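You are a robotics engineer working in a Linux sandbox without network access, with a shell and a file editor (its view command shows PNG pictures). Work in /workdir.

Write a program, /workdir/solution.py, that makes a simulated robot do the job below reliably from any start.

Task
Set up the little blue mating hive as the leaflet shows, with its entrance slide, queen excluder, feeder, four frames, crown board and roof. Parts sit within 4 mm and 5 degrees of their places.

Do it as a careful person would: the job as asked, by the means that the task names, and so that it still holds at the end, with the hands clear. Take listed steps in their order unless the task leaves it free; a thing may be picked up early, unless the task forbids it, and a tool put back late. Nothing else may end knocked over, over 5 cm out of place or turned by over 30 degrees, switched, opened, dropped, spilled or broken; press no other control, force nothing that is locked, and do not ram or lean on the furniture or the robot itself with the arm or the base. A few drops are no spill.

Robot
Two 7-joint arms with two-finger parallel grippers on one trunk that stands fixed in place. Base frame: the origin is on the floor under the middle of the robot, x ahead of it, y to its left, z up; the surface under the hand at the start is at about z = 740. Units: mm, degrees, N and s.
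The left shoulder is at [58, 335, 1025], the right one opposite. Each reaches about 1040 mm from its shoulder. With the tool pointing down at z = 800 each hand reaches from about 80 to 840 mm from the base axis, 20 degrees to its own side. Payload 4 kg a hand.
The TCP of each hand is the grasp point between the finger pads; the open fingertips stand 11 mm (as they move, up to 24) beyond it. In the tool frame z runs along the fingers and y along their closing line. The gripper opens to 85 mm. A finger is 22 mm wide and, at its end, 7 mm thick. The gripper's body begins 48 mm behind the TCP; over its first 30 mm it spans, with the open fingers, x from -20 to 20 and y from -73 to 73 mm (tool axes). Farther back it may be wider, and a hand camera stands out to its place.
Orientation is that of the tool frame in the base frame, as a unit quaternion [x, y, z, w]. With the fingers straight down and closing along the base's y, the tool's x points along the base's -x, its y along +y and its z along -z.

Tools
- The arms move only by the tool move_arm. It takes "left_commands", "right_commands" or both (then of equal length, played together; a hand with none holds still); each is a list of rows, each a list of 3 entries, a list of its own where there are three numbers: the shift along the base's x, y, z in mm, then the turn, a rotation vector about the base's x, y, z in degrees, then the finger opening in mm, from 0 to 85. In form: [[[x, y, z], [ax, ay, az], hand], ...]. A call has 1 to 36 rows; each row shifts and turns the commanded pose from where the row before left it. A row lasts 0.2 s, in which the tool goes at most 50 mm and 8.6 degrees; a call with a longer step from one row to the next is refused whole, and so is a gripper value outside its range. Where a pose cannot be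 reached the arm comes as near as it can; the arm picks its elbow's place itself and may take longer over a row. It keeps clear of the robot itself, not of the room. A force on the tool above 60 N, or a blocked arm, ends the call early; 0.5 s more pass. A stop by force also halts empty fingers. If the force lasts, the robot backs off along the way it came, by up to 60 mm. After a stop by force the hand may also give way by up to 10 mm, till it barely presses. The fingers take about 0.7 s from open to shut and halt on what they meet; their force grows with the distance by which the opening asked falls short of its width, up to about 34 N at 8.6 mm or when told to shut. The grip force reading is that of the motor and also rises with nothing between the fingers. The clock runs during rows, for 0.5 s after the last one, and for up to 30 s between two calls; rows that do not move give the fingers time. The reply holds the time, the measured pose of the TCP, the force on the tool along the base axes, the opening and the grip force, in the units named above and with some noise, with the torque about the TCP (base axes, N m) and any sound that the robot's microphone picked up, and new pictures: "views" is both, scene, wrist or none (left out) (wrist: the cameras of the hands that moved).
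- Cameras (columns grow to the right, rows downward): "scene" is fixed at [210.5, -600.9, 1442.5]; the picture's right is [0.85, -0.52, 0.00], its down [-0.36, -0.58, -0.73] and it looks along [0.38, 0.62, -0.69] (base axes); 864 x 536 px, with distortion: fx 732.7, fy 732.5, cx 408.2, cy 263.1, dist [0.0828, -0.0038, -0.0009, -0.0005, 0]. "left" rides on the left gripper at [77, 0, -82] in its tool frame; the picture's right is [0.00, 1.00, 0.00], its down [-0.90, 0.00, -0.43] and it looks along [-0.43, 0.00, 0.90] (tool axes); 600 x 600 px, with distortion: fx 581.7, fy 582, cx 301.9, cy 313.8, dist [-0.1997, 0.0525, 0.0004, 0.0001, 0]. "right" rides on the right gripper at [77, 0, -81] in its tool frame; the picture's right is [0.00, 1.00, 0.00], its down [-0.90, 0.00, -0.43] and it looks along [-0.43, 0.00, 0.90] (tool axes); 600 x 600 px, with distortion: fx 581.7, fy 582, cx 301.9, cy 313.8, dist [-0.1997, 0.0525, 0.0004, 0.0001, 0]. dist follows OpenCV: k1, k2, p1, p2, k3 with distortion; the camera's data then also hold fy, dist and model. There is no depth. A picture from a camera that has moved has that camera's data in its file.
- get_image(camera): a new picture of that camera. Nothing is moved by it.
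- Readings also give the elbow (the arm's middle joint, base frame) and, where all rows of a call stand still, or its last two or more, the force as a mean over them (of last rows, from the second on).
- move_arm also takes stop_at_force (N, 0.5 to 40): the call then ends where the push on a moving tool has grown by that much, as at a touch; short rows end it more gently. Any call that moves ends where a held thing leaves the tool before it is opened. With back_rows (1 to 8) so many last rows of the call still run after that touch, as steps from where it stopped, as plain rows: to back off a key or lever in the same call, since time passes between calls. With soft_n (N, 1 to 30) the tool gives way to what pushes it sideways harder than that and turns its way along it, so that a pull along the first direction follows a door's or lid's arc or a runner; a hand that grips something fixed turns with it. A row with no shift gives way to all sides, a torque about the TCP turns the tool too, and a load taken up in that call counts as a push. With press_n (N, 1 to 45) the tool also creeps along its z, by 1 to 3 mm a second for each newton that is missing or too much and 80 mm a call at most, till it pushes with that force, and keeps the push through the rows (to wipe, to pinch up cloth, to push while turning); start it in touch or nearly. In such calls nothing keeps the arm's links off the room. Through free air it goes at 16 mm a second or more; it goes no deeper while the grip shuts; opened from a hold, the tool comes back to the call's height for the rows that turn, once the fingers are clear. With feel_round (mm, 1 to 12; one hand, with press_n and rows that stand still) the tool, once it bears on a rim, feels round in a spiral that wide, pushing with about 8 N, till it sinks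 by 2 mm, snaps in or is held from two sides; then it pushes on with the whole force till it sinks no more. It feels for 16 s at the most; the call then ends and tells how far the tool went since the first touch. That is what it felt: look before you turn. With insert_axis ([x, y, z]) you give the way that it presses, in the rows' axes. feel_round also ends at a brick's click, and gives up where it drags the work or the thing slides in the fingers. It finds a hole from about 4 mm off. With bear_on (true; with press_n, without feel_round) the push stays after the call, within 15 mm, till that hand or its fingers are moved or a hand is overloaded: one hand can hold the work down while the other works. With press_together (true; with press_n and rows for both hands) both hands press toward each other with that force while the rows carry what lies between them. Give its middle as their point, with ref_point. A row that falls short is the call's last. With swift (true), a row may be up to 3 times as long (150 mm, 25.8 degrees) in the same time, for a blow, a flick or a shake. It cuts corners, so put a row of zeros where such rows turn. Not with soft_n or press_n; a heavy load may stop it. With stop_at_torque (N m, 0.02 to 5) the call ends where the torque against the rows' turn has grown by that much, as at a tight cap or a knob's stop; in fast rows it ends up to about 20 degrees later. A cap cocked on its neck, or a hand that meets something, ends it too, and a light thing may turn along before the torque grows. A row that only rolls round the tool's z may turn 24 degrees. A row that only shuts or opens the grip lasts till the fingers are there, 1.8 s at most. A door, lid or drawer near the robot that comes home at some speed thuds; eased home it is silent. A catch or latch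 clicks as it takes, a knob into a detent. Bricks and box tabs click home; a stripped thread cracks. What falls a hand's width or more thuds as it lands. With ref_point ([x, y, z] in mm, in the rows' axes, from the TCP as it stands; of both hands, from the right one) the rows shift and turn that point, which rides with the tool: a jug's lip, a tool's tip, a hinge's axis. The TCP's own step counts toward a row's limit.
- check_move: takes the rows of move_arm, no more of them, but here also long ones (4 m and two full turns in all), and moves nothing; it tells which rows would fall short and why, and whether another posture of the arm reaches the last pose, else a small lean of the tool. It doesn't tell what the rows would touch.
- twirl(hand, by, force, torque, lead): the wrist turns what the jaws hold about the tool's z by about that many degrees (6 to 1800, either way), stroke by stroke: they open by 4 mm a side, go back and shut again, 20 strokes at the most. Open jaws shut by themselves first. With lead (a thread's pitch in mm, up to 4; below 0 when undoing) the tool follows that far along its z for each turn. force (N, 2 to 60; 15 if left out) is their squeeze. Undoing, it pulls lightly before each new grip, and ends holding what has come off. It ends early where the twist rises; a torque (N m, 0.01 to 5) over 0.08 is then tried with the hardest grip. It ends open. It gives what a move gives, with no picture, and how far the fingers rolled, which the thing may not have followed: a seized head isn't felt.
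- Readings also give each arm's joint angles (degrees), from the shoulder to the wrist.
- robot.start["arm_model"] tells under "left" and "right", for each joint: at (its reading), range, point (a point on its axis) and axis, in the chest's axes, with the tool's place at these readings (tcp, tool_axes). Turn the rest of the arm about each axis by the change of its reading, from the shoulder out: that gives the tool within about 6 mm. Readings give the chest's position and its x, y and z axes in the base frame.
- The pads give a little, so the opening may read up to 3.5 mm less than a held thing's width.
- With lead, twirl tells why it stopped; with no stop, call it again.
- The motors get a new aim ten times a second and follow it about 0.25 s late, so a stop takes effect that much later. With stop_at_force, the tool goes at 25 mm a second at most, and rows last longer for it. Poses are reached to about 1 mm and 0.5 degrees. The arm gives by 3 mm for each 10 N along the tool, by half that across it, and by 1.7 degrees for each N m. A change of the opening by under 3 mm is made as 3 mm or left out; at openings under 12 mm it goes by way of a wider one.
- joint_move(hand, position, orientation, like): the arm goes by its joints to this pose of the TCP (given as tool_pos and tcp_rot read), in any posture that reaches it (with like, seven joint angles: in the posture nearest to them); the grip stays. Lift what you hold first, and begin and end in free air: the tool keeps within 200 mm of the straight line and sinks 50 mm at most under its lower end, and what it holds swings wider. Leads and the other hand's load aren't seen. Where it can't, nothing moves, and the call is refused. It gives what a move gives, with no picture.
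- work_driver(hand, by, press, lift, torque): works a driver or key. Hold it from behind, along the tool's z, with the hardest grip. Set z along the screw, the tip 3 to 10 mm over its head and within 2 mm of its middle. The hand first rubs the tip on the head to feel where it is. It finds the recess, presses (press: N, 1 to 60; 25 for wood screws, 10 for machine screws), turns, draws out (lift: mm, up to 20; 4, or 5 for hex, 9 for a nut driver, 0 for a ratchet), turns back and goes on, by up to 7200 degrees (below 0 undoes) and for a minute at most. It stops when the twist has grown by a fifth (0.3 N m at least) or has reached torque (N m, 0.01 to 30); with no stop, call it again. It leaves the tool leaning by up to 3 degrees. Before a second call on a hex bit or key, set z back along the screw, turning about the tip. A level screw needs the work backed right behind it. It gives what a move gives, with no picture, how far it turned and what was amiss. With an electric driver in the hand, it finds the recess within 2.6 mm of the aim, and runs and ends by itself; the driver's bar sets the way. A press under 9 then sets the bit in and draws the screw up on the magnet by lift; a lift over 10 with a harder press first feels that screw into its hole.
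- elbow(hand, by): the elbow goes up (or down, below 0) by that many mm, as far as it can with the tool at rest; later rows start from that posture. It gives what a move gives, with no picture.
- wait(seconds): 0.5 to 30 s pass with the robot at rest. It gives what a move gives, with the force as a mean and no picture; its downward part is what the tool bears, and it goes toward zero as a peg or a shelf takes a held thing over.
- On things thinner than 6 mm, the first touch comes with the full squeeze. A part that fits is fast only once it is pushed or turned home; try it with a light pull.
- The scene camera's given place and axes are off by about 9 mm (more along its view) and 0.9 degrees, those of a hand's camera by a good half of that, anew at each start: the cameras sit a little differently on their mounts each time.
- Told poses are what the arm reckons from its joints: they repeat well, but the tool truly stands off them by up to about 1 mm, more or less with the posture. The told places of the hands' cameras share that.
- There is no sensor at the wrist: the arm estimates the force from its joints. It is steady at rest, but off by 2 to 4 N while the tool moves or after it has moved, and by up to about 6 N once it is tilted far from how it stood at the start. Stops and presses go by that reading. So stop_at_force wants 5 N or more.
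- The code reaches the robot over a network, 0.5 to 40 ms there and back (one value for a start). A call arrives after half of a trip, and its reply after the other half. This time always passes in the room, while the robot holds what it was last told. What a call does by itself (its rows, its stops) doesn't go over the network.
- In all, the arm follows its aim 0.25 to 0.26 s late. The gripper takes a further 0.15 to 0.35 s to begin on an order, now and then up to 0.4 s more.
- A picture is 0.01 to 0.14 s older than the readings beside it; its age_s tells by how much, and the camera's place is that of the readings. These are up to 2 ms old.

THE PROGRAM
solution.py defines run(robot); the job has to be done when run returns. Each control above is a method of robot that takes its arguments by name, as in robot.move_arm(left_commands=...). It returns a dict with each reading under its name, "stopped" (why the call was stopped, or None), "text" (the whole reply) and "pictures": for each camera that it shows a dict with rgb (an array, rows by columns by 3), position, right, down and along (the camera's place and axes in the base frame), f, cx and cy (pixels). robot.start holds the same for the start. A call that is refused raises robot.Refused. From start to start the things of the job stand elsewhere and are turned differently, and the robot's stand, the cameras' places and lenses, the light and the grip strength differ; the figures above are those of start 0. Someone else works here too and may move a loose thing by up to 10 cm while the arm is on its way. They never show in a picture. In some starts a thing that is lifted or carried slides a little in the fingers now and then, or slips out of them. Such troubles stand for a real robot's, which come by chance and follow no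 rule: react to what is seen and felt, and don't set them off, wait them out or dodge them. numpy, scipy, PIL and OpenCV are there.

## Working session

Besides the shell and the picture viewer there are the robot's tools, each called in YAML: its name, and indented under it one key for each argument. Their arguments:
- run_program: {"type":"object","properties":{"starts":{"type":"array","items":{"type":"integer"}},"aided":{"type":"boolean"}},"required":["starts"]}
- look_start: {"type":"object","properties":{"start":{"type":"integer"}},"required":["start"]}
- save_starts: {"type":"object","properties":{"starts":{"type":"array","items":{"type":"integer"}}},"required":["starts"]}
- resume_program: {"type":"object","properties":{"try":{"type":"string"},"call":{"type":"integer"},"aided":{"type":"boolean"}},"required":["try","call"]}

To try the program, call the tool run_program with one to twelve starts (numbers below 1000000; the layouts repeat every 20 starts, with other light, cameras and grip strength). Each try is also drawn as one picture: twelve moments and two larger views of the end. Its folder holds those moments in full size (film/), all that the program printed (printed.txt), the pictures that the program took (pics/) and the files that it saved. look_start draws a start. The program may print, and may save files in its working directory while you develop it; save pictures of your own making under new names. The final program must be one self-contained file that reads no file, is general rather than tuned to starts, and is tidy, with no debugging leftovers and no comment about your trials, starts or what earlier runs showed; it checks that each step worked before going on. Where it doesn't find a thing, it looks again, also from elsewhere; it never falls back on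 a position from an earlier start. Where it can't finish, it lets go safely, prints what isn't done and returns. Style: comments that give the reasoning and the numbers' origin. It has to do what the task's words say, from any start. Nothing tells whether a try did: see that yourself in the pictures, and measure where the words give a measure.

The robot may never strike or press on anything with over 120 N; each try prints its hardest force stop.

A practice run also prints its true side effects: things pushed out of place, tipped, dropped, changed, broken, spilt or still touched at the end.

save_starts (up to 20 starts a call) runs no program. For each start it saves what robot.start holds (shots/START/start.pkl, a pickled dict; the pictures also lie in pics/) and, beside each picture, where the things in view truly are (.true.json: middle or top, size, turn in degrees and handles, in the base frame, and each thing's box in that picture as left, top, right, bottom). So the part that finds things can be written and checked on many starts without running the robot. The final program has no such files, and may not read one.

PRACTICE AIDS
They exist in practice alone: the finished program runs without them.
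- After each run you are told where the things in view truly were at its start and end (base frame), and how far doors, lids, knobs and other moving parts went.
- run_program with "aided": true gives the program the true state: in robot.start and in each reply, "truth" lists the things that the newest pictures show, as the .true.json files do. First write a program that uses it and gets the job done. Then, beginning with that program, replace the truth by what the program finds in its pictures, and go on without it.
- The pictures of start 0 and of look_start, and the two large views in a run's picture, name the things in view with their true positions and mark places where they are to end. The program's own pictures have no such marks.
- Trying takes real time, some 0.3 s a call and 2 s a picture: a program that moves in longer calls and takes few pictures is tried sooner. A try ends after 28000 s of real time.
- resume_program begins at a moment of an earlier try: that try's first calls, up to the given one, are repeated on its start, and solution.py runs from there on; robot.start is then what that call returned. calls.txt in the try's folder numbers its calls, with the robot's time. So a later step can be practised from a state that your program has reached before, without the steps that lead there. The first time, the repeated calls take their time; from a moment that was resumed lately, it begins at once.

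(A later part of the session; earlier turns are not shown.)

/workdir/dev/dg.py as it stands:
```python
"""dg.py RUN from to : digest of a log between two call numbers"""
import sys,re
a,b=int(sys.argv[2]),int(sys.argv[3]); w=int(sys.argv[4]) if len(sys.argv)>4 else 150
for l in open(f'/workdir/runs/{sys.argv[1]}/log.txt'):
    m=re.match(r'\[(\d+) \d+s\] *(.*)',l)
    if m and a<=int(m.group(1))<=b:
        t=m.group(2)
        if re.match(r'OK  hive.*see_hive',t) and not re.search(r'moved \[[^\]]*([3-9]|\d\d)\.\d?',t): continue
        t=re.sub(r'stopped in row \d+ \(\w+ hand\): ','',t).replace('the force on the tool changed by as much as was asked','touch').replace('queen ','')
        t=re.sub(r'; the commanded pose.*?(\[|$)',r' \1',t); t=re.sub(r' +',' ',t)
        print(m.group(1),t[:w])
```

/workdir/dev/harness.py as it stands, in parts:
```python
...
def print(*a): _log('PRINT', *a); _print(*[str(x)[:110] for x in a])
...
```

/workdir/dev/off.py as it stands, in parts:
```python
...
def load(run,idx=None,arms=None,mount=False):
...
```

View /workdir/tmp/a.png

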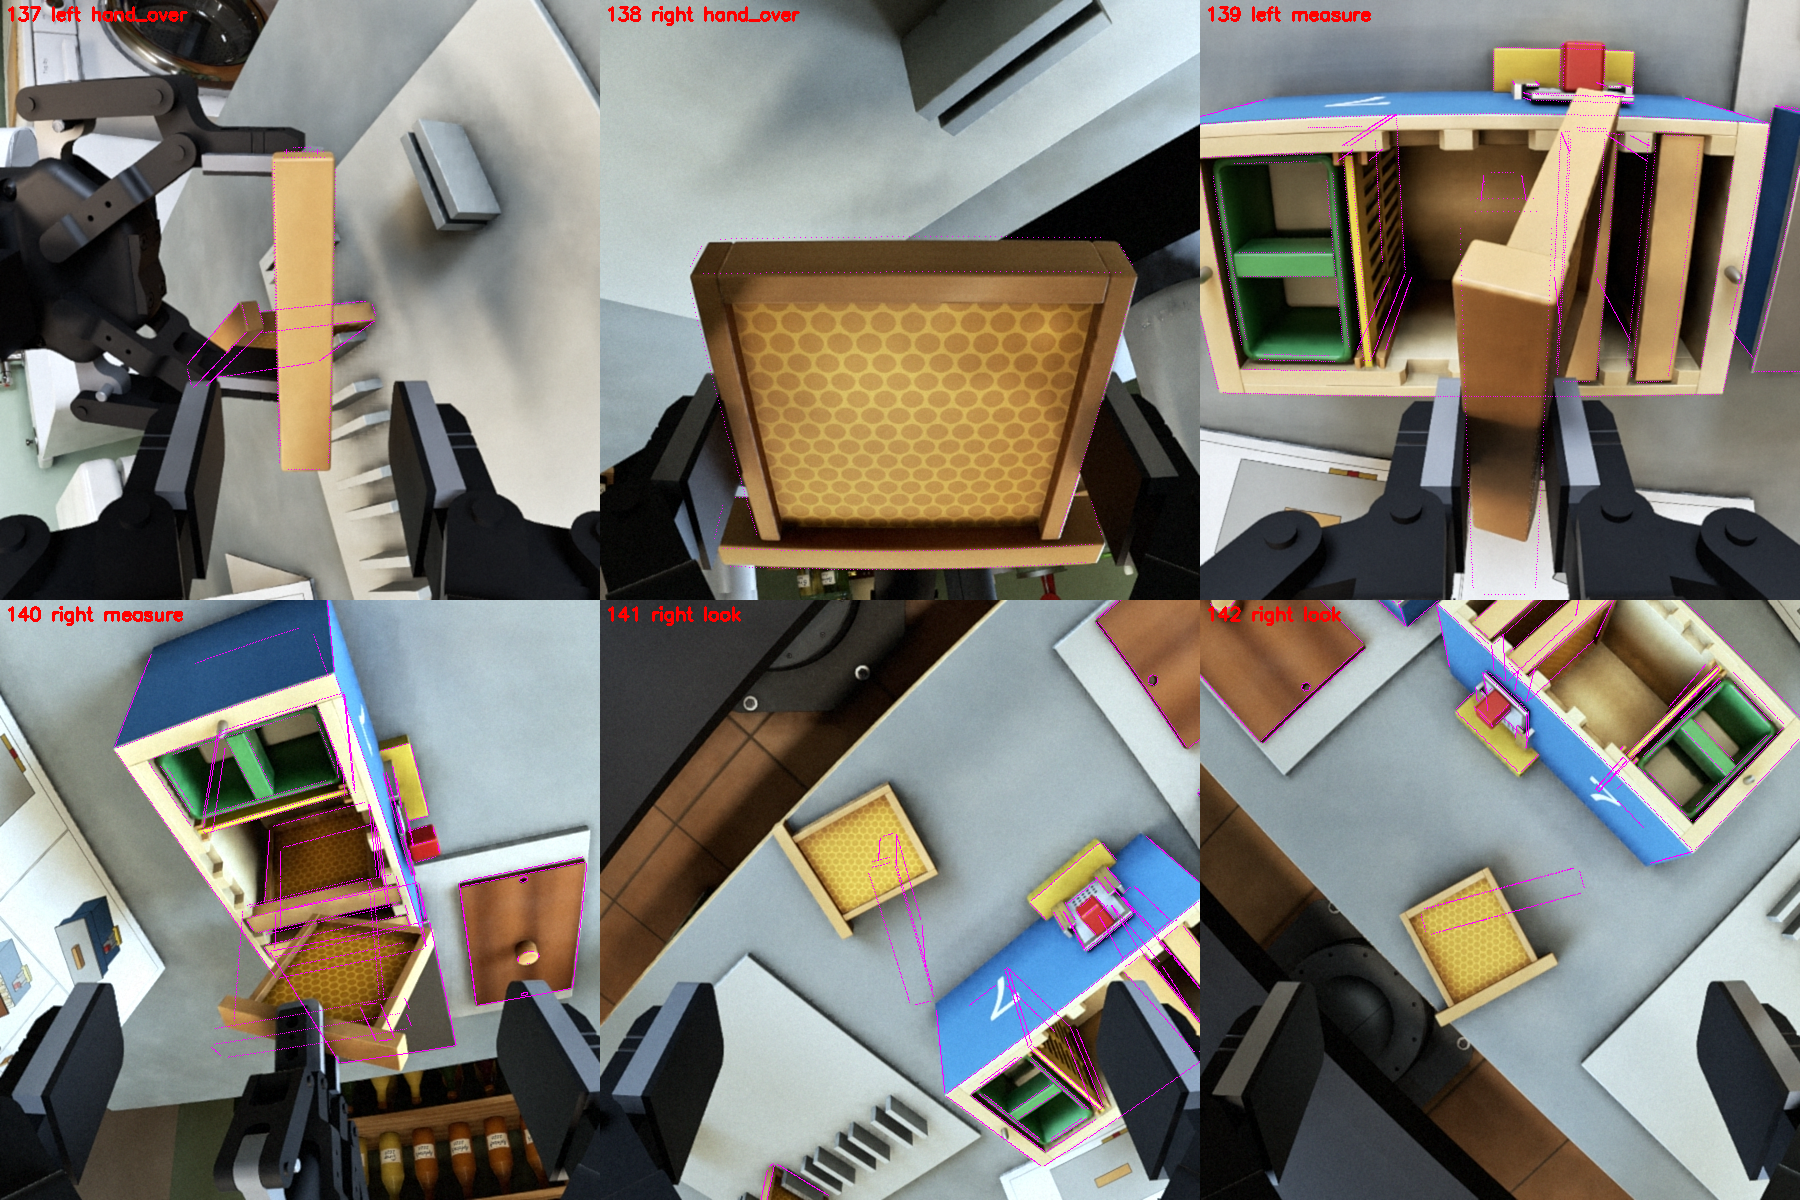

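```bash
cd /workdir && python3 dev/dg.py 021_start18 118 420 175 | grep -v -E "^[0-9]+ no .*spot$" | head -120
```

```text
118 shut_on excluder opening 2.9 F[ 1.3 0.5 -0.5] 0.0cpu
120 FORCED DROP excluder (524.1 -341.2 867.3 y-94.0 l2.1) hive (480.2 -3.5 740.0 y-89.4 l0.0)
121 TEXT heard: thud
121 PRINT Trying again: the right arm was stopped: the held thing left the tool (forced)
128 OK feeder (472.2 -206.2 747.2 y-10.3 l1.2) 0.87/0.75 moved [-1.9 0.6 -0.2] [ 0.3 1.1 -0.2] v32 take_stock
128 OK frame (565.5 -252.1 746.9 y-95.1 l0.2) 0.90/0.87 moved [ 0.3 -0.1 -0.4] [ 0.2 -0.2 0. ] v32 take_stock
128 OK frame (561.5 -301.2 746.5 y-95.0 l0.6) 0.95/0.96 moved [-0.2 -0.2 -0.9] [0. 0.1 0.1] v32 take_stock
128 OK frame (557.1 -352.0 745.9 y-95.1 l0.1) 0.92/1.00 moved [-0.3 -0.3 -1.2] [-0. 0.2 -0.1] v32 take_stock
128 find excluder
134 no excluder (518.2 -338.6 891.0 y-95.2 l3.0) 0.42/0.01 moved [16. 0.3 24.3] [ 0.8 -4.1 -1.3] v35 find
134 OK excluder (445.4 -290.5 747.2 y-19.4 l89.1) 0.97/0.68 moved [ -23.6 -71.5 -122.6] [ 68.2 -71.4 68.5] v35 find
140 OK excluder (445.0 -291.2 749.1 y-152.8 l90.2) 0.97/0.91 moved [ 1.9 -0.7 0.4] [-0. -1.1 0.1] v38 confirm
140 check_seat excluder SEATED=False [] 39.6cpu
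140 meeting (400.2 -371.4 832.6 y-34.5 l62.5) grip[14] w3 at [ 0. 0. 90.6] z[0.0, 0.0, -1.0] 0.3cpu
140 choose_grip excluder right grip[146] w86 at [12.2 0. 48. ] z[-1.0, 0.0, 0.0] lean 0 0.7cpu
143 OK excluder (444.6 -291.2 748.3 y11.1 l89.8) 0.92/0.79 moved [-0.8 -0. 0.4] [0. 0.3 0.2] v39 last_look
153 shut_on excluder opening 86.0 F[ 0.3 -0.4 4.7] 0.0cpu
154 meeting (400.2 -371.4 832.6 y-34.5 l62.5) grip[14] w3 at [ 0. 0. 90.6] z[0.0, 0.0, -1.0] 0.3cpu
162 OK excluder (400.7 -371.7 832.9 y-34.0 l62.0) 0.94/0.72 moved [ 1.6 0.2 -0.3] [-0.1 0.2 0.9] v41 <genexpr>
170 shut_on excluder opening 3.1 F[1. 0. 0.9] 0.0cpu
170 let_go excluder over seat 80.9 F [ 1. -0.2 -0.2]
178 no hive (483.6 6.3 739.2 y-97.5 l0.4) 0.31/0.38 moved [-9.8 3.4 -0.8] [-0.1 0.4 -8.1] v43 see_hive
178 no hive (526.7 9.1 740.2 y-65.3 l0.1) 0.86/0.44 moved [-12.2 46.6 0.2] [ 0.1 0.1 24.1] v43 see_hive
178 find hive
186 no hive (510.2 -7.1 751.4 y-79.2 l11.5) 0.34/0.58 moved [ 3.9 29.9 11.4] [ 3.9 -10.8 10.4] v46 find
186 OK hive (528.2 10.0 740.0 y-65.7 l0.2) 0.93/0.68 moved [-13. 48. -0.] [ 0.2 0.1 23.7] v46 find
193 OK hive (527.9 10.6 740.0 y-65.7 l0.2) 0.95/0.74 moved [-0.7 0. -0. ] [0.2 0.1 0. ] v49 confirm
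196 swing_to left True 0.0cpu
200 no excluder (539.0 -26.4 861.5 y-64.7 l0.8) 0.58/0.63 moved [-2.5 -5.1 -5.4] [0.1 1.3 0.8] v51 <genexpr>
200 no excluder (523.0 -34.0 868.3 y-64.7 l20.9) 0.63/0.64 moved [ -2.1 -22.9 1.4] [-20.8 1.1 1. ] v51 <genexpr>
200 no excluder (488.2 -50.4 875.2 y-64.9 l45.7) 0.66/0.67 moved [ -1.6 -61.3 8.2] [-45.6 1. 1.1] v51 <genexpr>
200 PRINT Trying again: the excluder was not seen in the hand
205 no excluder (538.5 -27.3 870.5 y-64.2 l7.3) 0.58/0.67 moved [-2.5 -5.4 4. ] [-7.3 1.1 0.9] v53 <genexpr>
205 no excluder (529.1 -31.4 854.9 y-64.2 l1.4) 0.62/0.69 moved [ -2.6 -15.8 -11.5] [-0.4 1.1 0.8] v53 <genexpr>
205 no excluder (477.7 -56.5 879.0 y-64.3 l50.0) 0.69/0.72 moved [ -1.7 -72.9 12.7] [-50.2 0.8 1.2] v53 <genexpr>
205 PRINT Trying again: the excluder was not seen in the hand
208 SHORT left [3.1 2.1 3.8] [54.0, 43.5, 3.5, 78.7, -2.8, 58.0, 74.9] (array([52.7, 43.9, 0. , 78.8, 0.1, 57.6, 72.3]), np.float64(45.562240486047386)) ['recover', 'set_aside', '
208 PRINT Trying again: the left arm was stopped: it fell short
209 SHORT left [-2.8 -1.7 -4.2] [55.0, 37.6, 4.5, 70.3, -2.7, 72.5, 74.5] (array([52.2, 37.4, 0. , 69.8, -0.1, 73. , 72.7]), np.float64(44.03864161817367)) ['run', 'set_up', '_rec
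213 no excluder (532.4 -26.5 867.9 y-63.2 l3.2) 0.57/0.64 moved [-5.3 -9.7 2.6] [0.5 3. 1.8] v55 <genexpr>
213 no excluder (518.8 -34.0 874.0 y-63.2 l4.1) 0.63/0.67 moved [ -4.3 -25.2 8.6] [-2.2 3. 1.8] v55 <genexpr>
213 no excluder (484.1 -53.5 876.1 y-64.2 l46.5) 0.68/0.71 moved [ -1.4 -64.9 10.5] [-46.2 1. 1.3] v55 <genexpr>
213 PRINT Trying again: the excluder was not seen in the hand
217 no excluder (540.1 -26.6 867.6 y-64.1 l9.4) 0.59/0.60 moved [-2.4 -2.5 1.5] [-8.9 1. 0.9] v57 <genexpr>
217 no excluder (553.1 -20.3 876.2 y-64.1 l20.9) 0.64/0.63 moved [-2.7 11.9 10.3] [21.3 1.2 0.6] v57 <genexpr>
217 OK excluder (533.7 -30.1 859.3 y-64.2 l29.5) 0.78/0.61 moved [-2. -9.7 -6.8] [29.9 1.2 0.4] v57 <genexpr>
217 PRINT Trying again: the left arm cannot reach the seat of the excluder
222 let_go excluder over seat 8.7 F [0.3 0.5 0.4]
232 OK feeder (473.7 -207.5 747.4 y-10.8 l0.8) 0.91/0.74 moved [ 1.7 -1. 0.2] [-0.8 -1.7 -0.5] v60 take_stock
232 find excluder
238 no excluder (383.0 -70.2 742.0 y-34.4 l19.2) 0.47/0.50 moved [-33.2 -6.9 -18.4] [-10.8 2.8 -1.6] v63 find
238 OK excluder (407.8 -13.6 743.1 y45.4 l90.7) 0.98/0.71 moved [-44.5 46.4 -47.6] [ 48.3 46.7 -79.5] v63 find
244 swing_to right True 0.0cpu
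246 OK excluder (406.8 -12.9 742.3 y11.5 l90.2) 0.88/0.77 moved [ 0.8 -1.2 0. ] [-0. -0.5 0.1] v66 confirm
246 check_seat excluder SEATED=False [] 38.1cpu
246 meeting (379.2 -25.3 885.8 y2.4 l56.8) grip[15] w3 at [ 0. 0. 90.6] z[0.0, 0.0, -1.0] 0.3cpu
246 choose_grip excluder left grip[136] w86 at [-12.2 0. 48. ] z[1.0, 0.0, 0.0] lean 0 0.5cpu
250 OK excluder (406.7 -13.5 741.7 y11.8 l90.1) 0.78/0.99 moved [0.6 0.3 0.5] [-0.7 -0.1 -0.1] v67 last_look
260 STOP left the held thing left the tool [-1.9 1.4 -0.5] ['shut_on', 'grip', '_move']
262 PRINT Trying again: the grip on the excluder failed: the fingers hold 0.0 mm
262 find excluder
269 OK excluder (416.6 -19.5 743.2 y-41.2 l89.9) 0.98/0.54 moved [-1.5 11.5 -0.5] [ 0.2 -0.2 0.5] v70 find
275 OK excluder (416.3 -19.6 742.5 y20.5 l90.3) 0.89/0.82 moved [ 0.8 -0.3 0.2] [ 0. 0.4 -0.4] v73 confirm
275 check_seat excluder SEATED=False [] 6.3cpu
275 meeting (379.2 -25.3 885.8 y2.4 l56.8) grip[15] w3 at [ 0. 0. 90.6] z[0.0, 0.0, -1.0] 0.3cpu
275 choose_grip excluder left grip[138] w86 at [-12.2 0. 33. ] z[1.0, 0.0, 0.0] lean 0 0.5cpu
279 OK excluder (415.9 -20.4 741.8 y45.4 l90.3) 0.94/0.98 moved [0.6 0.2 0.9] [-0.7 0. -0.1] v74 last_look
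289 shut_on excluder opening 86.0 F[-1.5 1.3 0.1] 0.0cpu
290 meeting (379.2 -25.3 885.8 y2.4 l56.8) grip[15] w3 at [ 0. 0. 90.6] z[0.0, 0.0, -1.0] 0.3cpu
295 OK excluder (377.7 -24.4 886.6 y1.5 l56.2) 0.81/0.78 moved [-2. -0.1 -0.1] [-0.4 -0.4 -0.7] v76 <genexpr>
303 shut_on excluder opening 3.1 F[ 0.7 0.1 -0.2] 0.0cpu
303 let_go excluder over seat 134.6 F [-1. -1.1 0.3]
310 swing_to left True 0.0cpu
313 OK excluder (544.0 -27.0 866.0 y-65.4 l0.2) 0.93/0.42 moved [0.9 0.4 0.1] [ 0.3 -0.1 -0. ] v78 <genexpr>
322 let_go excluder over seat 0.5 F [-0.7 -1.4 4.4]
327 OK excluder (548.1 -24.4 752.6 y-64.9 l0.6) 0.87/0.53 moved [-0.5 4.1 0.2] [ 0. -0.3 0.4] v80 check_seat
327 check_seat excluder SEATED=False [(array([0.1, 4.3, 0.6]), array([ 0. , -0.6, 0.3]))] 3.9cpu
327 choose_grip excluder right grip[15] w3 at [ 0. 0. 90.6] z[0.0, 0.0, -1.0] lean 1 0.0cpu
329 OK excluder (545.7 -25.7 752.9 y-65.6 l0.7) 0.78/0.46 moved [ 0.2 -2.7 0.3] [ 0.1 -0. -0.7] v81 last_look
337 shut_on excluder opening 2.9 F[ 0.7 0.6 -0.9] 0.0cpu
341 OK excluder (543.9 -25.5 865.2 y-65.3 l0.2) 0.95/0.48 moved [ 0.6 -0.2 -0.7] [ 0.1 -0.1 -0.4] v83 <genexpr>
350 let_go excluder over seat 0.3 F [-0.1 1.4 1.7]
355 OK excluder (544.6 -25.8 752.3 y-65.1 l0.4) 0.90/0.54 moved [-0.8 -0.4 -0.1] [-0.4 0.2 0.2] v85 check_seat
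355 check_seat excluder SEATED=True [(array([-0.2, 0.8, 0.3]), array([-0.3, 0.2, 0.2]))] 2.9cpu
355 choose_grip feeder right grip[34] w10 at [ 0. 0. 93.2] z[0.0, 0.0, -1.0] lean 1 0.1cpu
357 OK feeder (473.5 -207.2 747.6 y-11.0 l0.7) 0.78/0.61 moved [-0.3 0.3 0.2] [ 0.2 -0. -0.3] v86 last_look
365 shut_on feeder opening 10.0 F[ 0.3 -0.2 -1.4] 0.0cpu
370 OK feeder (556.1 -53.5 866.0 y-64.8 l0.6) 0.82/0.76 moved [-0.7 -0.1 0.2] [-0.1 0.4 0.3] v88 <genexpr>
379 let_go feeder over seat 0.4 F [-1.6 0.2 2.5]
384 OK feeder (556.3 -54.8 751.8 y-65.2 l0.3) 0.92/0.55 moved [ 0.2 -0.1 -0.5] [ 0.3 -0.1 -0. ] v90 check_seat
384 check_seat feeder SEATED=True [(array([-0.3, -0.3, -0.2]), array([ 0.3, -0.1, -0. ]))] 0.2cpu
384 choose_grip frame right grip[15] w16 at [ 0. 0. 100.8] z[0.0, 0.0, -1.0] lean 1 0.1cpu
386 OK frame (570.6 -201.6 747.2 y-94.9 l0.3) 0.87/0.82 moved [-0.3 0.4 0.3] [-0. -0.2 0.1] v91 last_look
394 shut_on frame opening 16.1 F[ 0.5 -0.5 -0.3] 0.0cpu
400 OK frame (493.9 77.1 866.3 y-64.7 l0.4) 0.90/0.94 moved [ 1.7 -0.8 0.9] [ 0. -0.4 0.3] v93 <genexpr>
418 OK frame (495.0 80.4 762.5 y-65.4 l0.9) 0.92/0.94 moved [-1.6 0.2 1.5] [0.1 0.9 0.2] v95 check_seat
418 check_seat frame SEATED=True [(array([-1.1, -0.1, 1.5]), array([ 0.1, 0.9, -0. ]))] 0.2cpu
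418 choose_grip frame right grip[15] w16 at [ 0. 0. 100.8] z[0.0, 0.0, -1.0] lean 0 0.1cpu
420 OK frame (564.9 -251.6 746.8 y-95.0 l0.2) 0.83/0.97 moved [-0.5 -0.7 -0. ] [-0. 0.1 0.1] v96 last_look
```

```bash
cd /workdir && python3 dev/dg.py 021_start2 120 330 175 | grep -v -E "^[0-9]+ no .*spot$" | head -70; echo; python3 dev/dg.py 021_start16 60 330 175 | grep -v -E "^[0-9]+ no .*spot$" | head -90
```

```text
121 shut_on excluder opening 2.9 F[0.5 2.2 0.7] 0.0cpu
123 FORCED DROP excluder (471.2 -126.8 866.2 y-89.8 l1.6) hive (469.7 -24.3 740.0 y-90.0 l0.0)
124 PRINT Trying again: the right arm was stopped: the held thing left the tool (forced)
130 OK hive (468.2 0.8 739.9 y-88.9 l0.2) 0.84/0.60 moved [-25.1 -1.5 -0.1] [-0.1 -0.1 1.1] v31 see_hive
130 no excluder (465.4 -62.9 871.2 y-89.7 l0.8) 0.66/0.21 moved [-4.9 -3.8 6.4] [-0.6 0.8 0.6] v31 <genexpr>
130 no excluder (465.5 -63.2 886.1 y-89.6 l1.5) 0.70/0.25 moved [-4.5 -3.7 21.3] [-1.4 0.9 0.6] v31 <genexpr>
130 no excluder (448.0 -63.5 891.9 y-89.6 l3.3) 0.59/0.23 moved [ -4. -21.2 27. ] [-3.2 0.9 0.6] v31 <genexpr>
130 PRINT Trying again: the excluder was not seen in the hand
135 no excluder (467.0 -44.6 857.6 y-88.9 l2.4) 0.70/0.40 moved [ 6.6 -2. -8.5] [-0.2 -2.7 -0. ] v33 <genexpr>
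135 OK excluder (467.6 -46.7 846.3 y-89.3 l5.5) 0.83/0.33 moved [ 8.7 -1.5 -19.8] [ 0.8 -5.8 -0.4] v33 <genexpr>
142 OK excluder (469.9 -34.6 861.7 y-89.1 l3.9) 0.93/0.33 moved [-5.4 1.2 -2.7] [0.3 3.9 0.4] v35 <genexpr>
147 OK excluder (468.6 -39.2 863.5 y-89.2 l0.4) 0.92/0.08 moved [-0.7 0.4 0. ] [ 0.2 0.5 -0.1] v37 <genexpr>
156 let_go excluder over seat -0.1 F [1.5 1.3 4.4]
161 OK excluder (468.0 -37.7 752.3 y-89.0 l0.8) 0.87/0.34 moved [-2. -1.1 0.4] [0. 1. 0.1] v39 check_seat
161 check_seat excluder SEATED=True [(array([-2.2, -1.2, 0.3]), array([ 0. , 0.8, -0. ]))] 2.2cpu
161 choose_grip feeder right grip[34] w10 at [ 0. 0. 93.2] z[0.0, 0.0, -1.0] lean 0 0.1cpu
163 OK feeder (417.5 -253.9 749.1 y89.0 l0.1) 0.90/0.60 moved [0.2 0.2 0.4] [ 0. 0. -0.] v40 last_look
171 shut_on feeder opening 10.1 F[0.7 1.9 2.1] 0.0cpu
173 FORCED DROP feeder (418.9 -254.5 863.8 y88.7 l0.5) hive (468.5 0.3 740.0 y-88.9 l0.0)
174 TEXT heard: thud
174 PRINT Trying again: the right arm was stopped: the held thing left the tool (forced)
177 swing_to right True 0.0cpu
183 OK frame (553.8 -210.9 746.3 y-91.0 l0.1) 0.95/0.94 moved [ 0.4 -0.1 -0.7] [ 0.1 -0.2 -0.1] v43 take_stock
183 OK frame (553.0 -261.1 746.4 y-91.0 l0.1) 0.98/0.95 moved [ 0.2 -0.1 -0.6] [ 0.1 -0. 0. ] v43 take_stock
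183 OK frame (552.1 -311.4 746.4 y-91.0 l0.1) 0.91/0.99 moved [ 0.4 -0.2 -0.7] [ 0. -0. 0.] v43 take_stock
183 find feeder
189 no feeder (432.6 -250.0 892.7 y91.7 l8.1) 0.30/0.04 moved [ 4.5 -14.5 9.8] [-5.5 5.9 3.4] v46 find
189 OK feeder (376.8 -239.6 748.1 y100.2 l0.1) 0.96/0.72 moved [ 14.1 40.9 -135. ] [-0.4 -0.3 11.6] v46 find
195 OK feeder (377.2 -239.9 748.4 y100.3 l0.1) 0.95/0.73 moved [-0.3 -0.3 0.3] [0.2 0.1 0.1] v49 confirm
195 check_seat feeder SEATED=False [(array([-167.3, 95.8, -3.6]), array([0.1, 0. , 9.2]))] 9.9cpu
195 choose_grip feeder right grip[34] w10 at [ 0. 0. 93.2] z[0.0, 0.0, -1.0] lean 0 0.1cpu
197 OK feeder (377.1 -239.5 748.5 y100.2 l0.1) 0.88/0.64 moved [0.4 0. 0.1] [-0.1 0. -0.1] v50 last_look
205 shut_on feeder opening 10.1 F[0.6 1.5 0.7] 0.0cpu
210 OK feeder (469.1 -72.2 864.3 y90.9 l1.1) 0.75/0.71 moved [-0.9 1.2 -0.7] [ 1.2 -0.2 -0.3] v52 <genexpr>
219 let_go feeder over seat 0.8 F [ 1.1 -1.1 4.8]
224 OK feeder (470.2 -71.1 751.9 y92.0 l0.9) 0.88/0.53 moved [-0.4 -0.3 -0.9] [-0.7 0.5 0.8] v54 check_seat
224 check_seat feeder SEATED=True [(array([-0.9, -0.8, -0.1]), array([-0.4, 0.8, 0.8]))] 3.3cpu
224 choose_grip frame right grip[15] w16 at [ 0. 0. 100.8] z[0.0, 0.0, -1.0] lean 0 0.1cpu
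226 OK frame (552.7 -211.5 746.1 y-90.9 l0.1) 0.88/0.98 moved [ 0.6 -1.1 -0.2] [-0.1 -0.1 0.1] v55 last_look
234 shut_on frame opening 16.1 F[-0.8 0.4 1.2] 0.0cpu
237 FORCED DROP frame (529.4 -164.7 866.9 y-90.2 l1.3) hive (467.9 1.0 740.0 y-88.8 l0.0)
238 TEXT heard: thud
238 PRINT Trying again: the right arm was stopped: the held thing left the tool (forced)
245 OK frame (552.5 -261.6 746.4 y-91.0 l0.1) 0.89/0.99 moved [ 0.4 -0.5 -0. ] [-0. -0.2 -0. ] v58 take_stock
245 find frame
251 no frame (512.9 -166.7 868.5 y-94.9 l7.6) 0.43/0.37 moved [21. -8.2 1.5] [-6.5 -0.9 -4.8] v61 find
251 no frame (551.2 -311.2 747.9 y89.1 l0.0) 0.94/0.99 moved [ 164.6 32.8 -119.2] [ 0.5 -1.6 179.3] v61 find
251 no frame (551.2 -311.2 747.9 y89.1 l0.0) 0.94/0.99 moved [ 164.6 32.8 -119.2] [ 0.5 -1.6 179.3] v61 find
251 no frame (551.2 -311.2 747.9 y89.1 l0.0) 0.94/0.99 moved [ 164.6 32.8 -119.2] [ 0.5 -1.6 179.3] v61 find
251 OK frame (531.3 -159.0 776.3 y85.2 l81.2) 0.95/0.92 moved [ 12.7 11.8 -90.3] [ -4.2 -115.9 132.8] v61 spot
257 OK frame (531.5 -159.0 775.9 y85.3 l81.2) 0.97/0.88 moved [-0.1 0.3 -0.3] [-0. -0.2 -0.2] v64 confirm
257 check_seat frame SEATED=False [(array([-237.3, -60.4, 14.9]), array([-81.1, 4. , -5. ]))] 68.0cpu
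257 meeting (366.8 -353.0 804.3 y-14.6 l38.3) grip[14] w16 at [ 0. 0. 100.8] z[0.0, 0.0, -1.0] 0.3cpu
257 choose_grip frame right grip[146] w12 at [ 0. -49.6 46.5] z[0.0, 0.98, -0.17] lean 1 3.5cpu
259 OK frame (531.1 -159.5 776.4 y85.3 l81.6) 0.93/0.98 moved [-0.5 -0.4 0.4] [-0.4 0. 0.2] v65 last_look
267 shut_on frame opening 12.0 F[0.4 1.1 0.8] 0.0cpu
268 meeting (366.8 -353.0 804.3 y-14.6 l38.3) grip[14] w16 at [ 0. 0. 100.8] z[0.0, 0.0, -1.0] 0.3cpu
273 OK frame (366.1 -353.7 802.9 y-14.7 l40.7) 0.91/0.97 moved [ 0.2 -0.6 -2.3] [-2.4 -0.3 -0. ] v67 <genexpr>
281 shut_on frame opening 16.1 F[ 0. -1.7 0.3] 0.0cpu
281 let_go frame over seat 41.9 F [0.5 0.7 2. ]
288 OK frame (465.1 76.9 866.7 y-88.3 l0.4) 0.95/0.99 moved [ 0.1 -0.3 0.3] [ 0.1 -0.1 0.6] v69 <genexpr>
302 STOP left touch [ 0.3 -3.2 1.4] ['press_frame', 'feel_to', '_move']
306 OK frame (467.3 77.7 761.8 y-88.9 l0.8) 0.96/0.98 moved [-1.2 0.1 0.8] [0.2 0.7 0.2] v71 check_seat
306 check_seat frame SEATED=True [(array([-1.2, 0.2, 0.8]), array([0.2, 0.7, 0.2]))] 0.2cpu
306 choose_grip frame right grip[15] w16 at [ 0. 0. 100.8] z[0.0, 0.0, -1.0] lean 0 0.1cpu
308 OK frame (552.0 -261.3 746.4 y-91.1 l0.1) 0.90/0.96 moved [-0.2 -0.5 0. ] [ 0. 0. -0.1] v72 last_look
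315 shut_on frame opening 16.1 F[2.2 0.3 0.4] 0.0cpu
322 OK frame (467.7 45.5 866.4 y-89.2 l0.2) 0.92/0.96 moved [ 1. -0.6 0.9] [-0.3 0.1 -0.2] v74 <genexpr>

63 OK hive (470.2 16.4 739.6 y-90.1 l0.1) 0.95/0.75 moved [ 1.3 0.3 -0.4] [ 0.1 -0.1 0.2] v19 confirm
63 meeting None 0.0cpu
63 meeting None 0.0cpu
63 meeting None 0.0cpu
63 meeting None 0.0cpu
63 meeting (350.6 -40.7 904.2 y-179.4 l31.9) grip[26] w16 at [ 0. -32.5 72. ] z[0.0, 0.91, -0.42] 0.3cpu
63 choose_grip entrance slide right grip[512] w40 at [ 0. 15.8 46.8] z[0.0, -0.98, -0.17] lean 18 3.4cpu
66 OK entrance slide (406.9 -418.7 742.1 y168.8 l63.3) 0.93/0.93 moved [0.2 0.4 0.3] [ 0.3 -0.1 -0.1] v20 last_look
74 shut_on entrance slide opening 39.9 F[ 1.7 -0.7 -1.9] 0.0cpu
75 meeting (350.6 -40.7 904.2 y-179.4 l31.9) grip[26] w16 at [ 0. -32.5 72. ] z[0.0, 0.91, -0.42] 0.3cpu
81 OK entrance slide (350.5 -39.2 903.8 y-179.6 l31.4) 0.86/0.91 moved [-0.6 -0.3 0.4] [-0.4 0.1 -0.3] v22 <genexpr>
89 shut_on entrance slide opening 16.1 F[-0.6 0.5 0.2] 0.0cpu
89 let_go entrance slide over seat 151.8 F [ 0.6 1.3 -1.1]
94 SHORT left [-150.4 53.7 42. ] [4.3, 108.3, -97.0, 80.8, 5.7, 117.4, -80.2] (array([ 84.2, 32.4, 0. , 139.6, 92.2, 64.4, 8.8]), np.float64(5.3591029817712865)) ['fit', 'set_in'
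95 swing_to left False 0.0cpu
95 swing_to left False 0.0cpu
96 STOP left the arm was blocked (upper arm on something outside) [-0.3 -0.4 2.2] ['go', 'travel', '_move']
96 PRINT Trying again: the left arm was stopped: the arm was blocked (upper arm on something outside) 
100 swing_to left True 0.0cpu
104 OK entrance slide (399.6 60.5 866.9 y-91.4 l0.5) 0.85/0.77 moved [1.4 0.4 1.4] [ 0.4 -0.1 -1.1] v24 <genexpr>
112 OK entrance slide (407.6 62.8 801.0 y-90.3 l0.4) 0.91/0.77 moved [-1.1 -0.1 -1. ] [-0.3 -0. -0.1] v26 <genexpr>
121 let_go entrance slide over seat 1.2 F [-0.8 -1.2 7.4]
126 OK entrance slide (414.4 62.1 752.3 y-89.9 l4.1) 0.85/0.92 moved [ 0.5 2.4 -1. ] [3.4 0. 0. ] v28 check_seat
126 check_seat entrance slide SEATED=False [(array([-0.4, 3.8, 0.3]), array([4.1, 0. , 0.2]))] 3.1cpu
126 choose_grip entrance slide right grip[8] w16 at [ 0. -25.6 73.8] z[0.0, 0.57, -0.82] lean 39 0.3cpu
127 SHORT left [ -53.1 -236.9 -81.8] [31.2, 53.5, -78.9, 145.0, 61.1, 117.5, -13.0] (array([-22.4, 8.8, 0. , 96.3, -0. , 75. , 22.4]), np.float64(42.00813292624595)) ['pick', 'go'
129 swing_to left True 0.0cpu
134 OK entrance slide (413.3 63.1 752.3 y-89.3 l4.0) 0.83/0.96 moved [-1. -1.1 0.1] [-0.1 0. 0.6] v29 last_look
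142 shut_on entrance slide opening 16.1 F[ 1.3 0.8 -1.1] 0.0cpu
145 swing_to right True 0.0cpu
149 OK entrance slide (397.7 61.5 865.7 y-89.9 l2.9) 0.94/0.86 moved [ 0.2 -0.2 0.6] [-2.8 -0.2 -0.1] v31 <genexpr>
154 OK entrance slide (400.5 62.5 866.4 y-89.9 l0.4) 0.89/0.86 moved [ 0.4 0.5 -0.1] [ 0.2 -0. 0.1] v33 <genexpr>
162 OK entrance slide (408.1 62.9 801.4 y-90.3 l0.1) 0.93/0.86 moved [-0.5 0.2 -0.3] [0.5 0.1 0.2] v35 <genexpr>
171 let_go entrance slide over seat 0.3 F [0.6 0.7 2.2]
176 OK entrance slide (412.4 62.4 752.2 y-90.6 l1.3) 0.93/0.98 moved [ 0.4 -0.3 -0.1] [ 1.1 -0.2 -0.5] v37 check_seat
176 check_seat entrance slide SEATED=True [(array([0.1, 0.3, 0.2]), array([ 1.3, -0.1, -0.4]))] 2.1cpu
176 choose_grip excluder right grip[15] w3 at [ 0. 0. 90.6] z[0.0, 0.0, -1.0] lean 2 0.1cpu
179 OK excluder (509.4 -370.1 747.9 y-89.9 l1.4) 0.94/0.54 moved [ 0. -0.2 -0. ] [ 0. -0.1 0. ] v38 last_look
187 shut_on excluder opening 2.8 F[ 0.5 0. -0.4] 0.0cpu
189 FORCED DROP excluder (469.1 -204.9 868.1 y-88.7 l3.0) hive (470.1 17.1 740.0 y-90.2 l0.0)
190 TEXT heard: thud
190 PRINT Trying again: the right arm was stopped: the held thing left the tool (forced)
197 OK feeder (385.3 -211.1 748.4 y161.6 l0.4) 0.82/0.61 moved [ 0.1 -0.4 0.6] [0.1 0.1 0.2] v41 take_stock
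197 OK frame (509.8 -159.9 746.3 y-90.1 l0.2) 0.95/0.98 moved [-0.3 0.5 -0.6] [-0.3 0.2 -0.2] v41 take_stock
197 no frame (505.5 -209.5 746.1 y-91.4 l8.7) 0.57/0.91 moved [-0.7 -3.8 -0.7] [ 5.1 7.2 -1.8] v41 take_stock
197 OK frame (509.6 -259.7 747.1 y-90.1 l0.4) 0.77/0.90 moved [-0.4 0.1 0.1] [-0.2 0.4 -0.2] v41 take_stock
197 find excluder
203 no excluder (486.0 -177.6 854.1 y-87.5 l3.7) 0.45/0.05 moved [ -7.2 19.9 -12.3] [-0.8 -0.4 1.2] v44 find
203 OK excluder (442.6 -213.4 801.9 y89.5 l90.5) 0.70/0.41 moved [ 27.6 -21.5 -66.6] [ -22.1 -113.8 -119.4] v44 spot
209 OK excluder (435.6 -205.3 798.3 y89.6 l90.2) 0.71/0.46 moved [ 6.2 -6.2 -7. ] [-0.3 0.2 9.1] v47 confirm
209 find frame
215 OK frame (511.3 -241.8 746.2 y-89.6 l2.2) 0.69/0.94 moved [31.7 2. -0.7] [ 1. -1.9 0.3] v50 find
221 OK frame (509.0 -235.8 746.3 y-90.2 l1.5) 0.78/0.91 moved [-6. -2.3 0.3] [-1.6 3.3 -0.6] v53 confirm
221 check_seat excluder SEATED=False [] 64.2cpu
221 choose_grip None 0.5cpu
221 choose_push None 11.1cpu
221 choose_grip None 0.3cpu
224 OK feeder (384.2 -210.3 748.2 y161.7 l0.3) 0.95/0.72 moved [ 1.3 -0.4 -0.2] [-0. -0.1 0.1] v54 last_look
232 shut_on feeder opening 10.1 F[-0.2 -1. -2.3] 0.0cpu
237 STOP right touch [ 0.3 -1.7 -3.4] ['put_down', 'feel_to', '_move']
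237 let_go feeder over seat -3.1 F [ 0.3 -1.7 -3.4]
240 find feeder
246 OK feeder (370.1 -177.6 746.9 y161.8 l3.3) 0.88/0.67 moved [-5.7 1.1 -2.1] [0.2 3. 0.2] v57 find
252 OK feeder (365.6 -175.9 747.3 y161.6 l0.5) 0.95/0.69 moved [ 4.9 -0.2 0.7] [-0.1 -2.8 -0.2] v60 confirm
252 choose_grip None 0.5cpu
252 choose_push right [ 580.1 -205.6 794.3] -> [ 526.1 -205.6 794.3] 0.2cpu
256 no excluder (431.6 -205.0 801.8 y89.1 l91.4) 0.38/0.37 moved [ 1.9 2.8 -4.1] [ 1.2 -0.4 1.7] v61 last_look
256 PRINT Trying again: the excluder is not where it was
262 OK feeder (365.0 -176.2 748.1 y161.5 l0.3) 0.84/0.66 moved [0.5 0.4 0.8] [-0.1 -0.2 -0.1] v64 take_stock
262 OK frame (509.3 -160.4 746.4 y-89.9 l0.1) 0.86/0.97 moved [ 0.5 -0.5 0.2] [ 0.3 -0.1 0.1] v64 take_stock
262 OK frame (507.4 -215.7 747.1 y-90.8 l14.8) 0.74/0.93 moved [-20.1 -1.7 0.4] [-0.8 13.3 -0.3] v64 take_stock
262 OK frame (509.5 -260.6 746.5 y-89.9 l0.1) 0.87/0.97 moved [ 1. -0.1 -0.6] [ 0.2 -0.3 0.2] v64 take_stock
262 OK frame (509.6 -311.4 746.0 y-90.0 l0.3) 0.89/0.98 moved [ 0.8 -0.1 -1. ] [-0. -0. -0.] v64 take_stock
262 find excluder
266 swing_to right True 0.0cpu
270 OK excluder (435.2 -207.5 791.5 y89.4 l90.5) 0.71/0.46 moved [-5.2 -4.9 -0.4] [ 0.2 -0.2 -2.9] v67 find
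276 OK excluder (434.9 -206.2 792.5 y89.3 l90.4) 0.75/0.35 moved [ 1.6 0.3 -0.3] [-0.1 -0.1 2.7] v70 confirm
276 check_seat excluder SEATED=False [] 25.0cpu
276 choose_grip None 0.4cpu
276 choose_push right [ 589.4 -206.6 780.1] -> [ 575.4 -206.6 780.1] 13.8cpu
280 no excluder (434.0 -207.6 794.2 y90.6 l89.3) 0.29/0.11 moved [-0.5 2.2 -0.9] [-0.6 1.2 -0.1] v71 last_look
280 PRINT Trying again: the excluder is not where it was
286 OK feeder (365.4 -176.0 748.0 y161.6 l0.4) 0.86/0.65 moved [-0.4 -0.3 -0.1] [0. 0.1 0.1] v74 take_stock
286 OK frame (509.5 -160.1 746.4 y-89.9 l0.1) 0.87/0.96 moved [-0.3 0.2 -0.1] [-0. -0. -0.] v74 take_stock
286 OK frame (509.6 -209.4 749.1 y-89.9 l18.8) 0.88/0.98 moved [-6.6 2.1 0.4] [1.3 4.1 1. ] v74 take_stock
286 OK frame (509.7 -260.7 746.3 y-89.9 l0.3) 0.89/0.95 moved [ 0.1 0.1 -0.2] [ 0. -0.3 0. ] v74 take_stock
286 OK frame (509.9 -310.7 745.9 y-89.9 l0.1) 0.90/0.98 moved [-0.7 0.3 -0.1] [-0.1 0.2 0. ] v74 take_stock
286 find excluder
292 OK excluder (434.9 -208.0 792.0 y89.5 l90.4) 0.76/0.46 moved [-1.9 0.4 -0. ] [ 0.1 0.2 -2.8] v77 find
298 OK excluder (435.0 -205.6 792.1 y88.2 l90.8) 0.75/0.31 moved [ 2.2 -1. 0.2] [-0.2 -1.1 2.7] v80 confirm
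```

```bash
cd /workdir && grep -E "^(7[5-9]|8[0-9]|9[0-9]|10[0-2]|12[2-9]) " runs/021_start16/moves.txt | cut -c1-190; echo; grep -E "^(15[4-9]|16[0-1]|17[0-7]) " runs/021_start18/moves.txt | cut -c1-190; python3 - <<'E'
import pickle,numpy as np
s=pickle.load(open('/workdir/shots/0/start.pkl','rb'))
print(s['arm_model']['left'])
E
```

```text
75 t202.4 right [ 416.9 -385.8  808.2] J[-32, 35, -13, 115, -13, 39, 109] dJ13 F[ 1.2  0.7 -2. ] open 39.9 jaw 0 ['fetch', 'take', '_move']  
76 t209.8 left [ 400.3  470.6 1050.2] J[-12, 8, 13, 97, -2, 75, 25] dJ13 F[ 0.2 -0.5  0.8] open 84.7 jaw 85.0 ['rest', 'travel', '_move']  
77 t215.1 right [343.3 -29.4 951.4] J[-27, 26, -53, 134, -77, 24, 146] dJ53 F[ 0.6  1.3 -1.1] open 39.9 jaw 0 ['go', 'travel', '_move']  
78 t221.8 left [343.7  73.5 993.4] J[-9, 54, 2, 136, -79, 96, 18] dJ2 F[-1.3  0.1  0.8] open 31.8 jaw 32 ['go', 'travel', '_move']  
79 t223.0 left [343.4  75.  943.5] J[-8, 63, 3, 133, -78, 95, 24] dJ3 F[0.9 0.3 3.2] open 31.8 jaw 32 ['go', 'travel', '_move']  
82 t225.9 left [343.3  75.2 944.8] J[-8, 62, 3, 133, -78, 95, 23] dJ3 F[-0.5 -0.3  1.3] open 31.8 jaw 32 ['shut_on', 'settle', '_move']  
83 t226.7 left [344.3  75.9 944.9] J[-8, 62, 3, 133, -78, 95, 24] dJ3 F[-0.5 -0.8  1.3] open 31.8 jaw 32 ['shut_on', 'settle', '_move']  
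84 t227.4 left [344.   74.2 943.7] J[-8, 63, 3, 133, -78, 95, 24] dJ3 F[-1.4  0.5  2.2] open 31.8 jaw 32 ['shut_on', 'settle', '_move']  
85 t228.4 left [343.7  57.5 946.3] J[-6, 62, 2, 133, -81, 94, 24] dJ2 F[ 0.  -0.6  1.5] open 31.8 jaw 32 ['g', 'shut_on', '_move']  
86 t229.1 left [343.6  53.6 946.4] J[-6, 62, 1, 133, -82, 94, 24] dJ1 F[-0.9 -0.5  1. ] open 31.8 jaw 32 ['shut_on', 'feel_to', '_move']  
87 t230.3 left [343.6  42.6 947.4] J[-4, 62, 0, 134, -84, 94, 24] dJ0 F[-0.5 -0.3 -0.4] open 31.8 jaw 32 ['shut_on', 'feel_to', '_move']  
88 t231.7 left [343.4  25.6 949.3] J[-2, 62, -2, 134, -88, 93, 24] dJ2 F[-1.1 -0.2  0.4] open 31.8 jaw 32 ['shut_on', 'feel_to', '_move']  
89 t233.0 left [343.7  25.6 949.3] J[-2, 62, -2, 134, -88, 93, 24] dJ2 F[-0.6  0.5  0.2] open 16.1 jaw 0 ['shut_on', 'grip', '_move']  
90 t234.3 right [343.7 -29.7 951.4] J[-27, 26, -53, 134, -77, 24, 146] dJ53 F[-0.2  1.5 -1.2] open 50.4 jaw 50 ['let_go', 'grip', '_move']  
91 t235.7 right [342.  -49.2 967.8] J[-31, 21, -51, 134, -70, 32, 140] dJ51 F[-0.5  1.9 -2.8] open 50.8 jaw 50 ['_letgo', 'let_go', '_move']  
92 t236.8 right [338.9 -75.5 989.8] J[-38, 15, -49, 133, -63, 42, 136] dJ49 F[ 0.1  1.1 -2.6] open 50.4 jaw 50 ['_letgo', 'let_go', '_move']  
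93 t242.8 left [  12.8  123.2 1048. ] J[-30, 106, -89, 145, 9, 38, -93] dJ109 F[-0.1 -0.2  1.9] open 16.1 jaw 0 ['go', 'travel', '_move']  
94 t245.7 left [217.3 115.5 980. ] J[4, 108, -97, 81, 6, 117, -80] dJ97 F[-0.7  4.2  2.9] open 16.1 jaw 0 ['go', 'travel', '_move']  
95 t247.1 left [ 217.2  115.4 1076. ] J[5, 99, -100, 83, -5, 114, -85] dJ100 F[-0.1  1.9  1. ] open 16.1 jaw 0 ['go', 'travel', '_move']  
96 t249.6 left [ 187.5  212.1 1054.6] J[12, 114, -126, 98, 0, 117, -126] dJ132 F[-0.3 -0.4  2.2] open 16.1 jaw 0 ['go', 'travel', '_move'] stopped in row 6 (left hand): the arm was blocked (
97 t250.3 left [ 187.4  212.  1054.6] J[12, 114, -126, 98, 0, 117, -126] dJ132 F[-0.3 -0.3  2.3] open 16.1 jaw 0 ['_rec', 'recover', '_move']  
98 t256.1 right [ 400.4 -469.8 1049.9] J[-36, 10, -17, 96, 3, 75, 19] dJ17 F[ 0.5 -1.1 -2.1] open 50.8 jaw 50 ['rest', 'travel', '_move']  
99 t256.8 left [ 187.4  212.  1054.6] J[12, 114, -126, 98, 0, 117, -126] dJ132 F[0.5 1.6 3.9] open 16.1 jaw 0 ['go', 'travel', '_move']  
100 t266.4 left [368.3  61.9 997.8] J[81, 21, -4, 136, 85, 66, 25] dJ4 F[ 1.2 -0.3 -1. ] open 16.1 jaw 0 ['go', 'travel', 'g']  
101 t267.8 left [366.6  62.  937.5] J[82, 33, -2, 140, 92, 66, 8] dJ2 F[ 0.6 -0.7  2.1] open 16.1 jaw 0 ['go', 'travel', '_move']  
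102 t274.2 right [ 362.9  -93.7 1033. ] J[-9, 0, -32, 114, -23, 50, -121] dJ33 F[ 0.1  0.  -2.6] open 85.0 jaw 85.0 ['go', 'travel', '_move']  
122 t297.9 left [378.3  62.  824.4] J[82, 56, -1, 137, 102, 69, -14] dJ1 F[ 0.  -1.7  2.3] open 31.8 jaw 32 ['let_go', 'grip', '_move']  
123 t299.2 left [355.   62.1 833.2] J[84, 54, -3, 138, 97, 69, -13] dJ3 F[ 1.3 -0.3  1.3] open 31.8 jaw 32 ['_letgo', 'let_go', '_move']  
124 t300.2 left [323.4  60.1 847.6] J[88, 51, -6, 138, 90, 70, -10] dJ6 F[ 1.3 -0.5  1.6] open 31.8 jaw 32 ['_letgo', 'let_go', '_move']  
127 t308.4 left [346.9 233.1 968.2] J[31, 54, -79, 145, 61, 118, -13] dJ79 F[-0.4 -0.7  2.7] open 31.8 jaw 32 ['rest', 'travel', '_move']  
128 t309.2 left [346.9 233.  986. ] J[29, 48, -80, 144, 61, 115, -7] dJ80 F[0.1 0.  0.7] open 31.8 jaw 32 ['rest', 'travel', '_move']  
129 t313.4 left [ 400.4  470.5 1049.8] J[-24, 9, -2, 96, 0, 75, 22] dJ2 F[-0.5 -1.9 -0.7] open 31.8 jaw 32 ['rest', 'travel', 'g']  

154 t384.4 right [ 396.3 -282.9  787.8] J[6, 31, -2, 126, 3, 23, -17] dJ3 F[-0.9 -0.9  0. ] open 86.0 jaw 0 ['fetch', 'take', '_move']  
155 t389.2 right [ 405.5 -334.1  918.3] J[-7, 41, 10, 87, -18, 93, -57] dJ10 F[-0.2  0.8 -1.8] open 86.0 jaw 0 ['go', 'travel', '_move']  
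156 t390.3 right [ 404.5 -333.1  863.5] J[-7, 46, 10, 89, -19, 86, -54] dJ10 F[ 1.  -0.2 -0.2] open 86.0 jaw 0 ['go', 'travel', '_move']  
157 t398.1 left [141.6 200.9 899.6] J[34, 29, -41, 124, 16, 72, -64] dJ41 F[ 1.1  2.1 -0.1] open 25.9 jaw 26 ['go', 'travel', '_move']  
158 t405.8 left [ 179.  -146.6  899.1] J[31, 36, -25, 114, -58, 38, -135] dJ25 F[0.  2.1 0.8] open 25.9 jaw 26 ['go', 'travel', '_move']  
159 t409.9 left [ 395.2 -247.7  902.7] J[25, 49, -28, 106, -121, 28, -135] dJ28 F[0.7 1.3 0.1] open 25.9 jaw 26 ['go', 'travel', '_move']  
160 t410.6 left [ 394.8 -245.5  897.9] J[25, 49, -27, 107, -123, 30, -132] dJ27 F[ 0.8 -1.1  1.5] open 25.9 jaw 26 ['go', 'travel', '_move']  
170 t420.4 left [ 397.2 -292.   876.2] J[30, 54, -27, 100, -125, 27, -133] dJ27 F[1.  0.  0.9] open 3.1 jaw 0 ['shut_on', 'grip', '_move']  
171 t421.7 right [ 404.5 -332.8  863.9] J[-7, 46, 10, 89, -19, 87, -55] dJ10 F[ 1.3  0.1 -2.1] open 86.0 jaw 85 ['let_go', 'grip', '_move']  
172 t423.0 right [ 417.9 -341.8  883.2] J[-8, 46, 10, 85, -18, 90, -55] dJ10 F[ 1.6  0.8 -0.7] open 85.2 jaw 85 ['_letgo', 'let_go', '_move']  
173 t423.9 right [ 436.5 -354.9  909.8] J[-9, 46, 11, 79, -18, 96, -56] dJ11 F[ 1.2  1.1 -1.7] open 85.2 jaw 85 ['_letgo', 'let_go', '_move']  
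174 t431.7 left [ 340.9 -185.6  946.3] J[22, 44, -38, 82, -13, 52, 7] dJ38 F[ 0.1  0.8 -0.5] open 2.9 jaw 0 ['go', 'travel', '_move']  
175 t436.2 left [480.2 -43.6 955.5] J[18, 48, -52, 67, 36, 81, 114] dJ52 F[-1.9 -0.5 -0.1] open 3.1 jaw 0 ['go', 'travel', '_move']  
176 t438.5 right [ 480.2 -166.2 1033.5] J[11, 18, 9, 93, -29, 71, -82] dJ9 F[0.  0.9 0.4] open 85.2 jaw 85.0 ['go', 'travel', '_move']  
{'at': [-18.67, 29.87, -53.92, 82.84, 24.17, 79.47, 144.02], 'range': [[-175.0, 175.0], [-126.0, 126.0], [-175.0, 175.0], [2.0, 145.0], [-175.0, 175.0], [-117.0, 117.0], [-175.0, 175.0]], 'point': [[60.0, 330.0, -128.4], [58.3, 335.1, 0.0], [155.5, 374.7, 182.4], [251.7, 403.2, 367.4], [414.5, 277.8, 331.9], [498.7, 216.5, 312.5], [498.6, 216.4, 145.1]], 'axis': [[0.0, 0.0, -1.0], [-0.3201, 0.9474, 0.0], [0.4718, 0.1594, 0.8672], [0.4754, 0.7823, -0.4025], [0.7956, -0.5776, -0.1829], [0.5875, 0.8092, 0.0001], [0.0, 0.0001, -1.0]], 'slides': [False, False, False, False, False, False, False], 'tcp': [498.6, 216.4, 3.0], 'tool_axes': [[-1.0, 0.0, 0.0], [0.0, 1.0, 0.0001], [0.0, 0.0001, -1.0]]}
```

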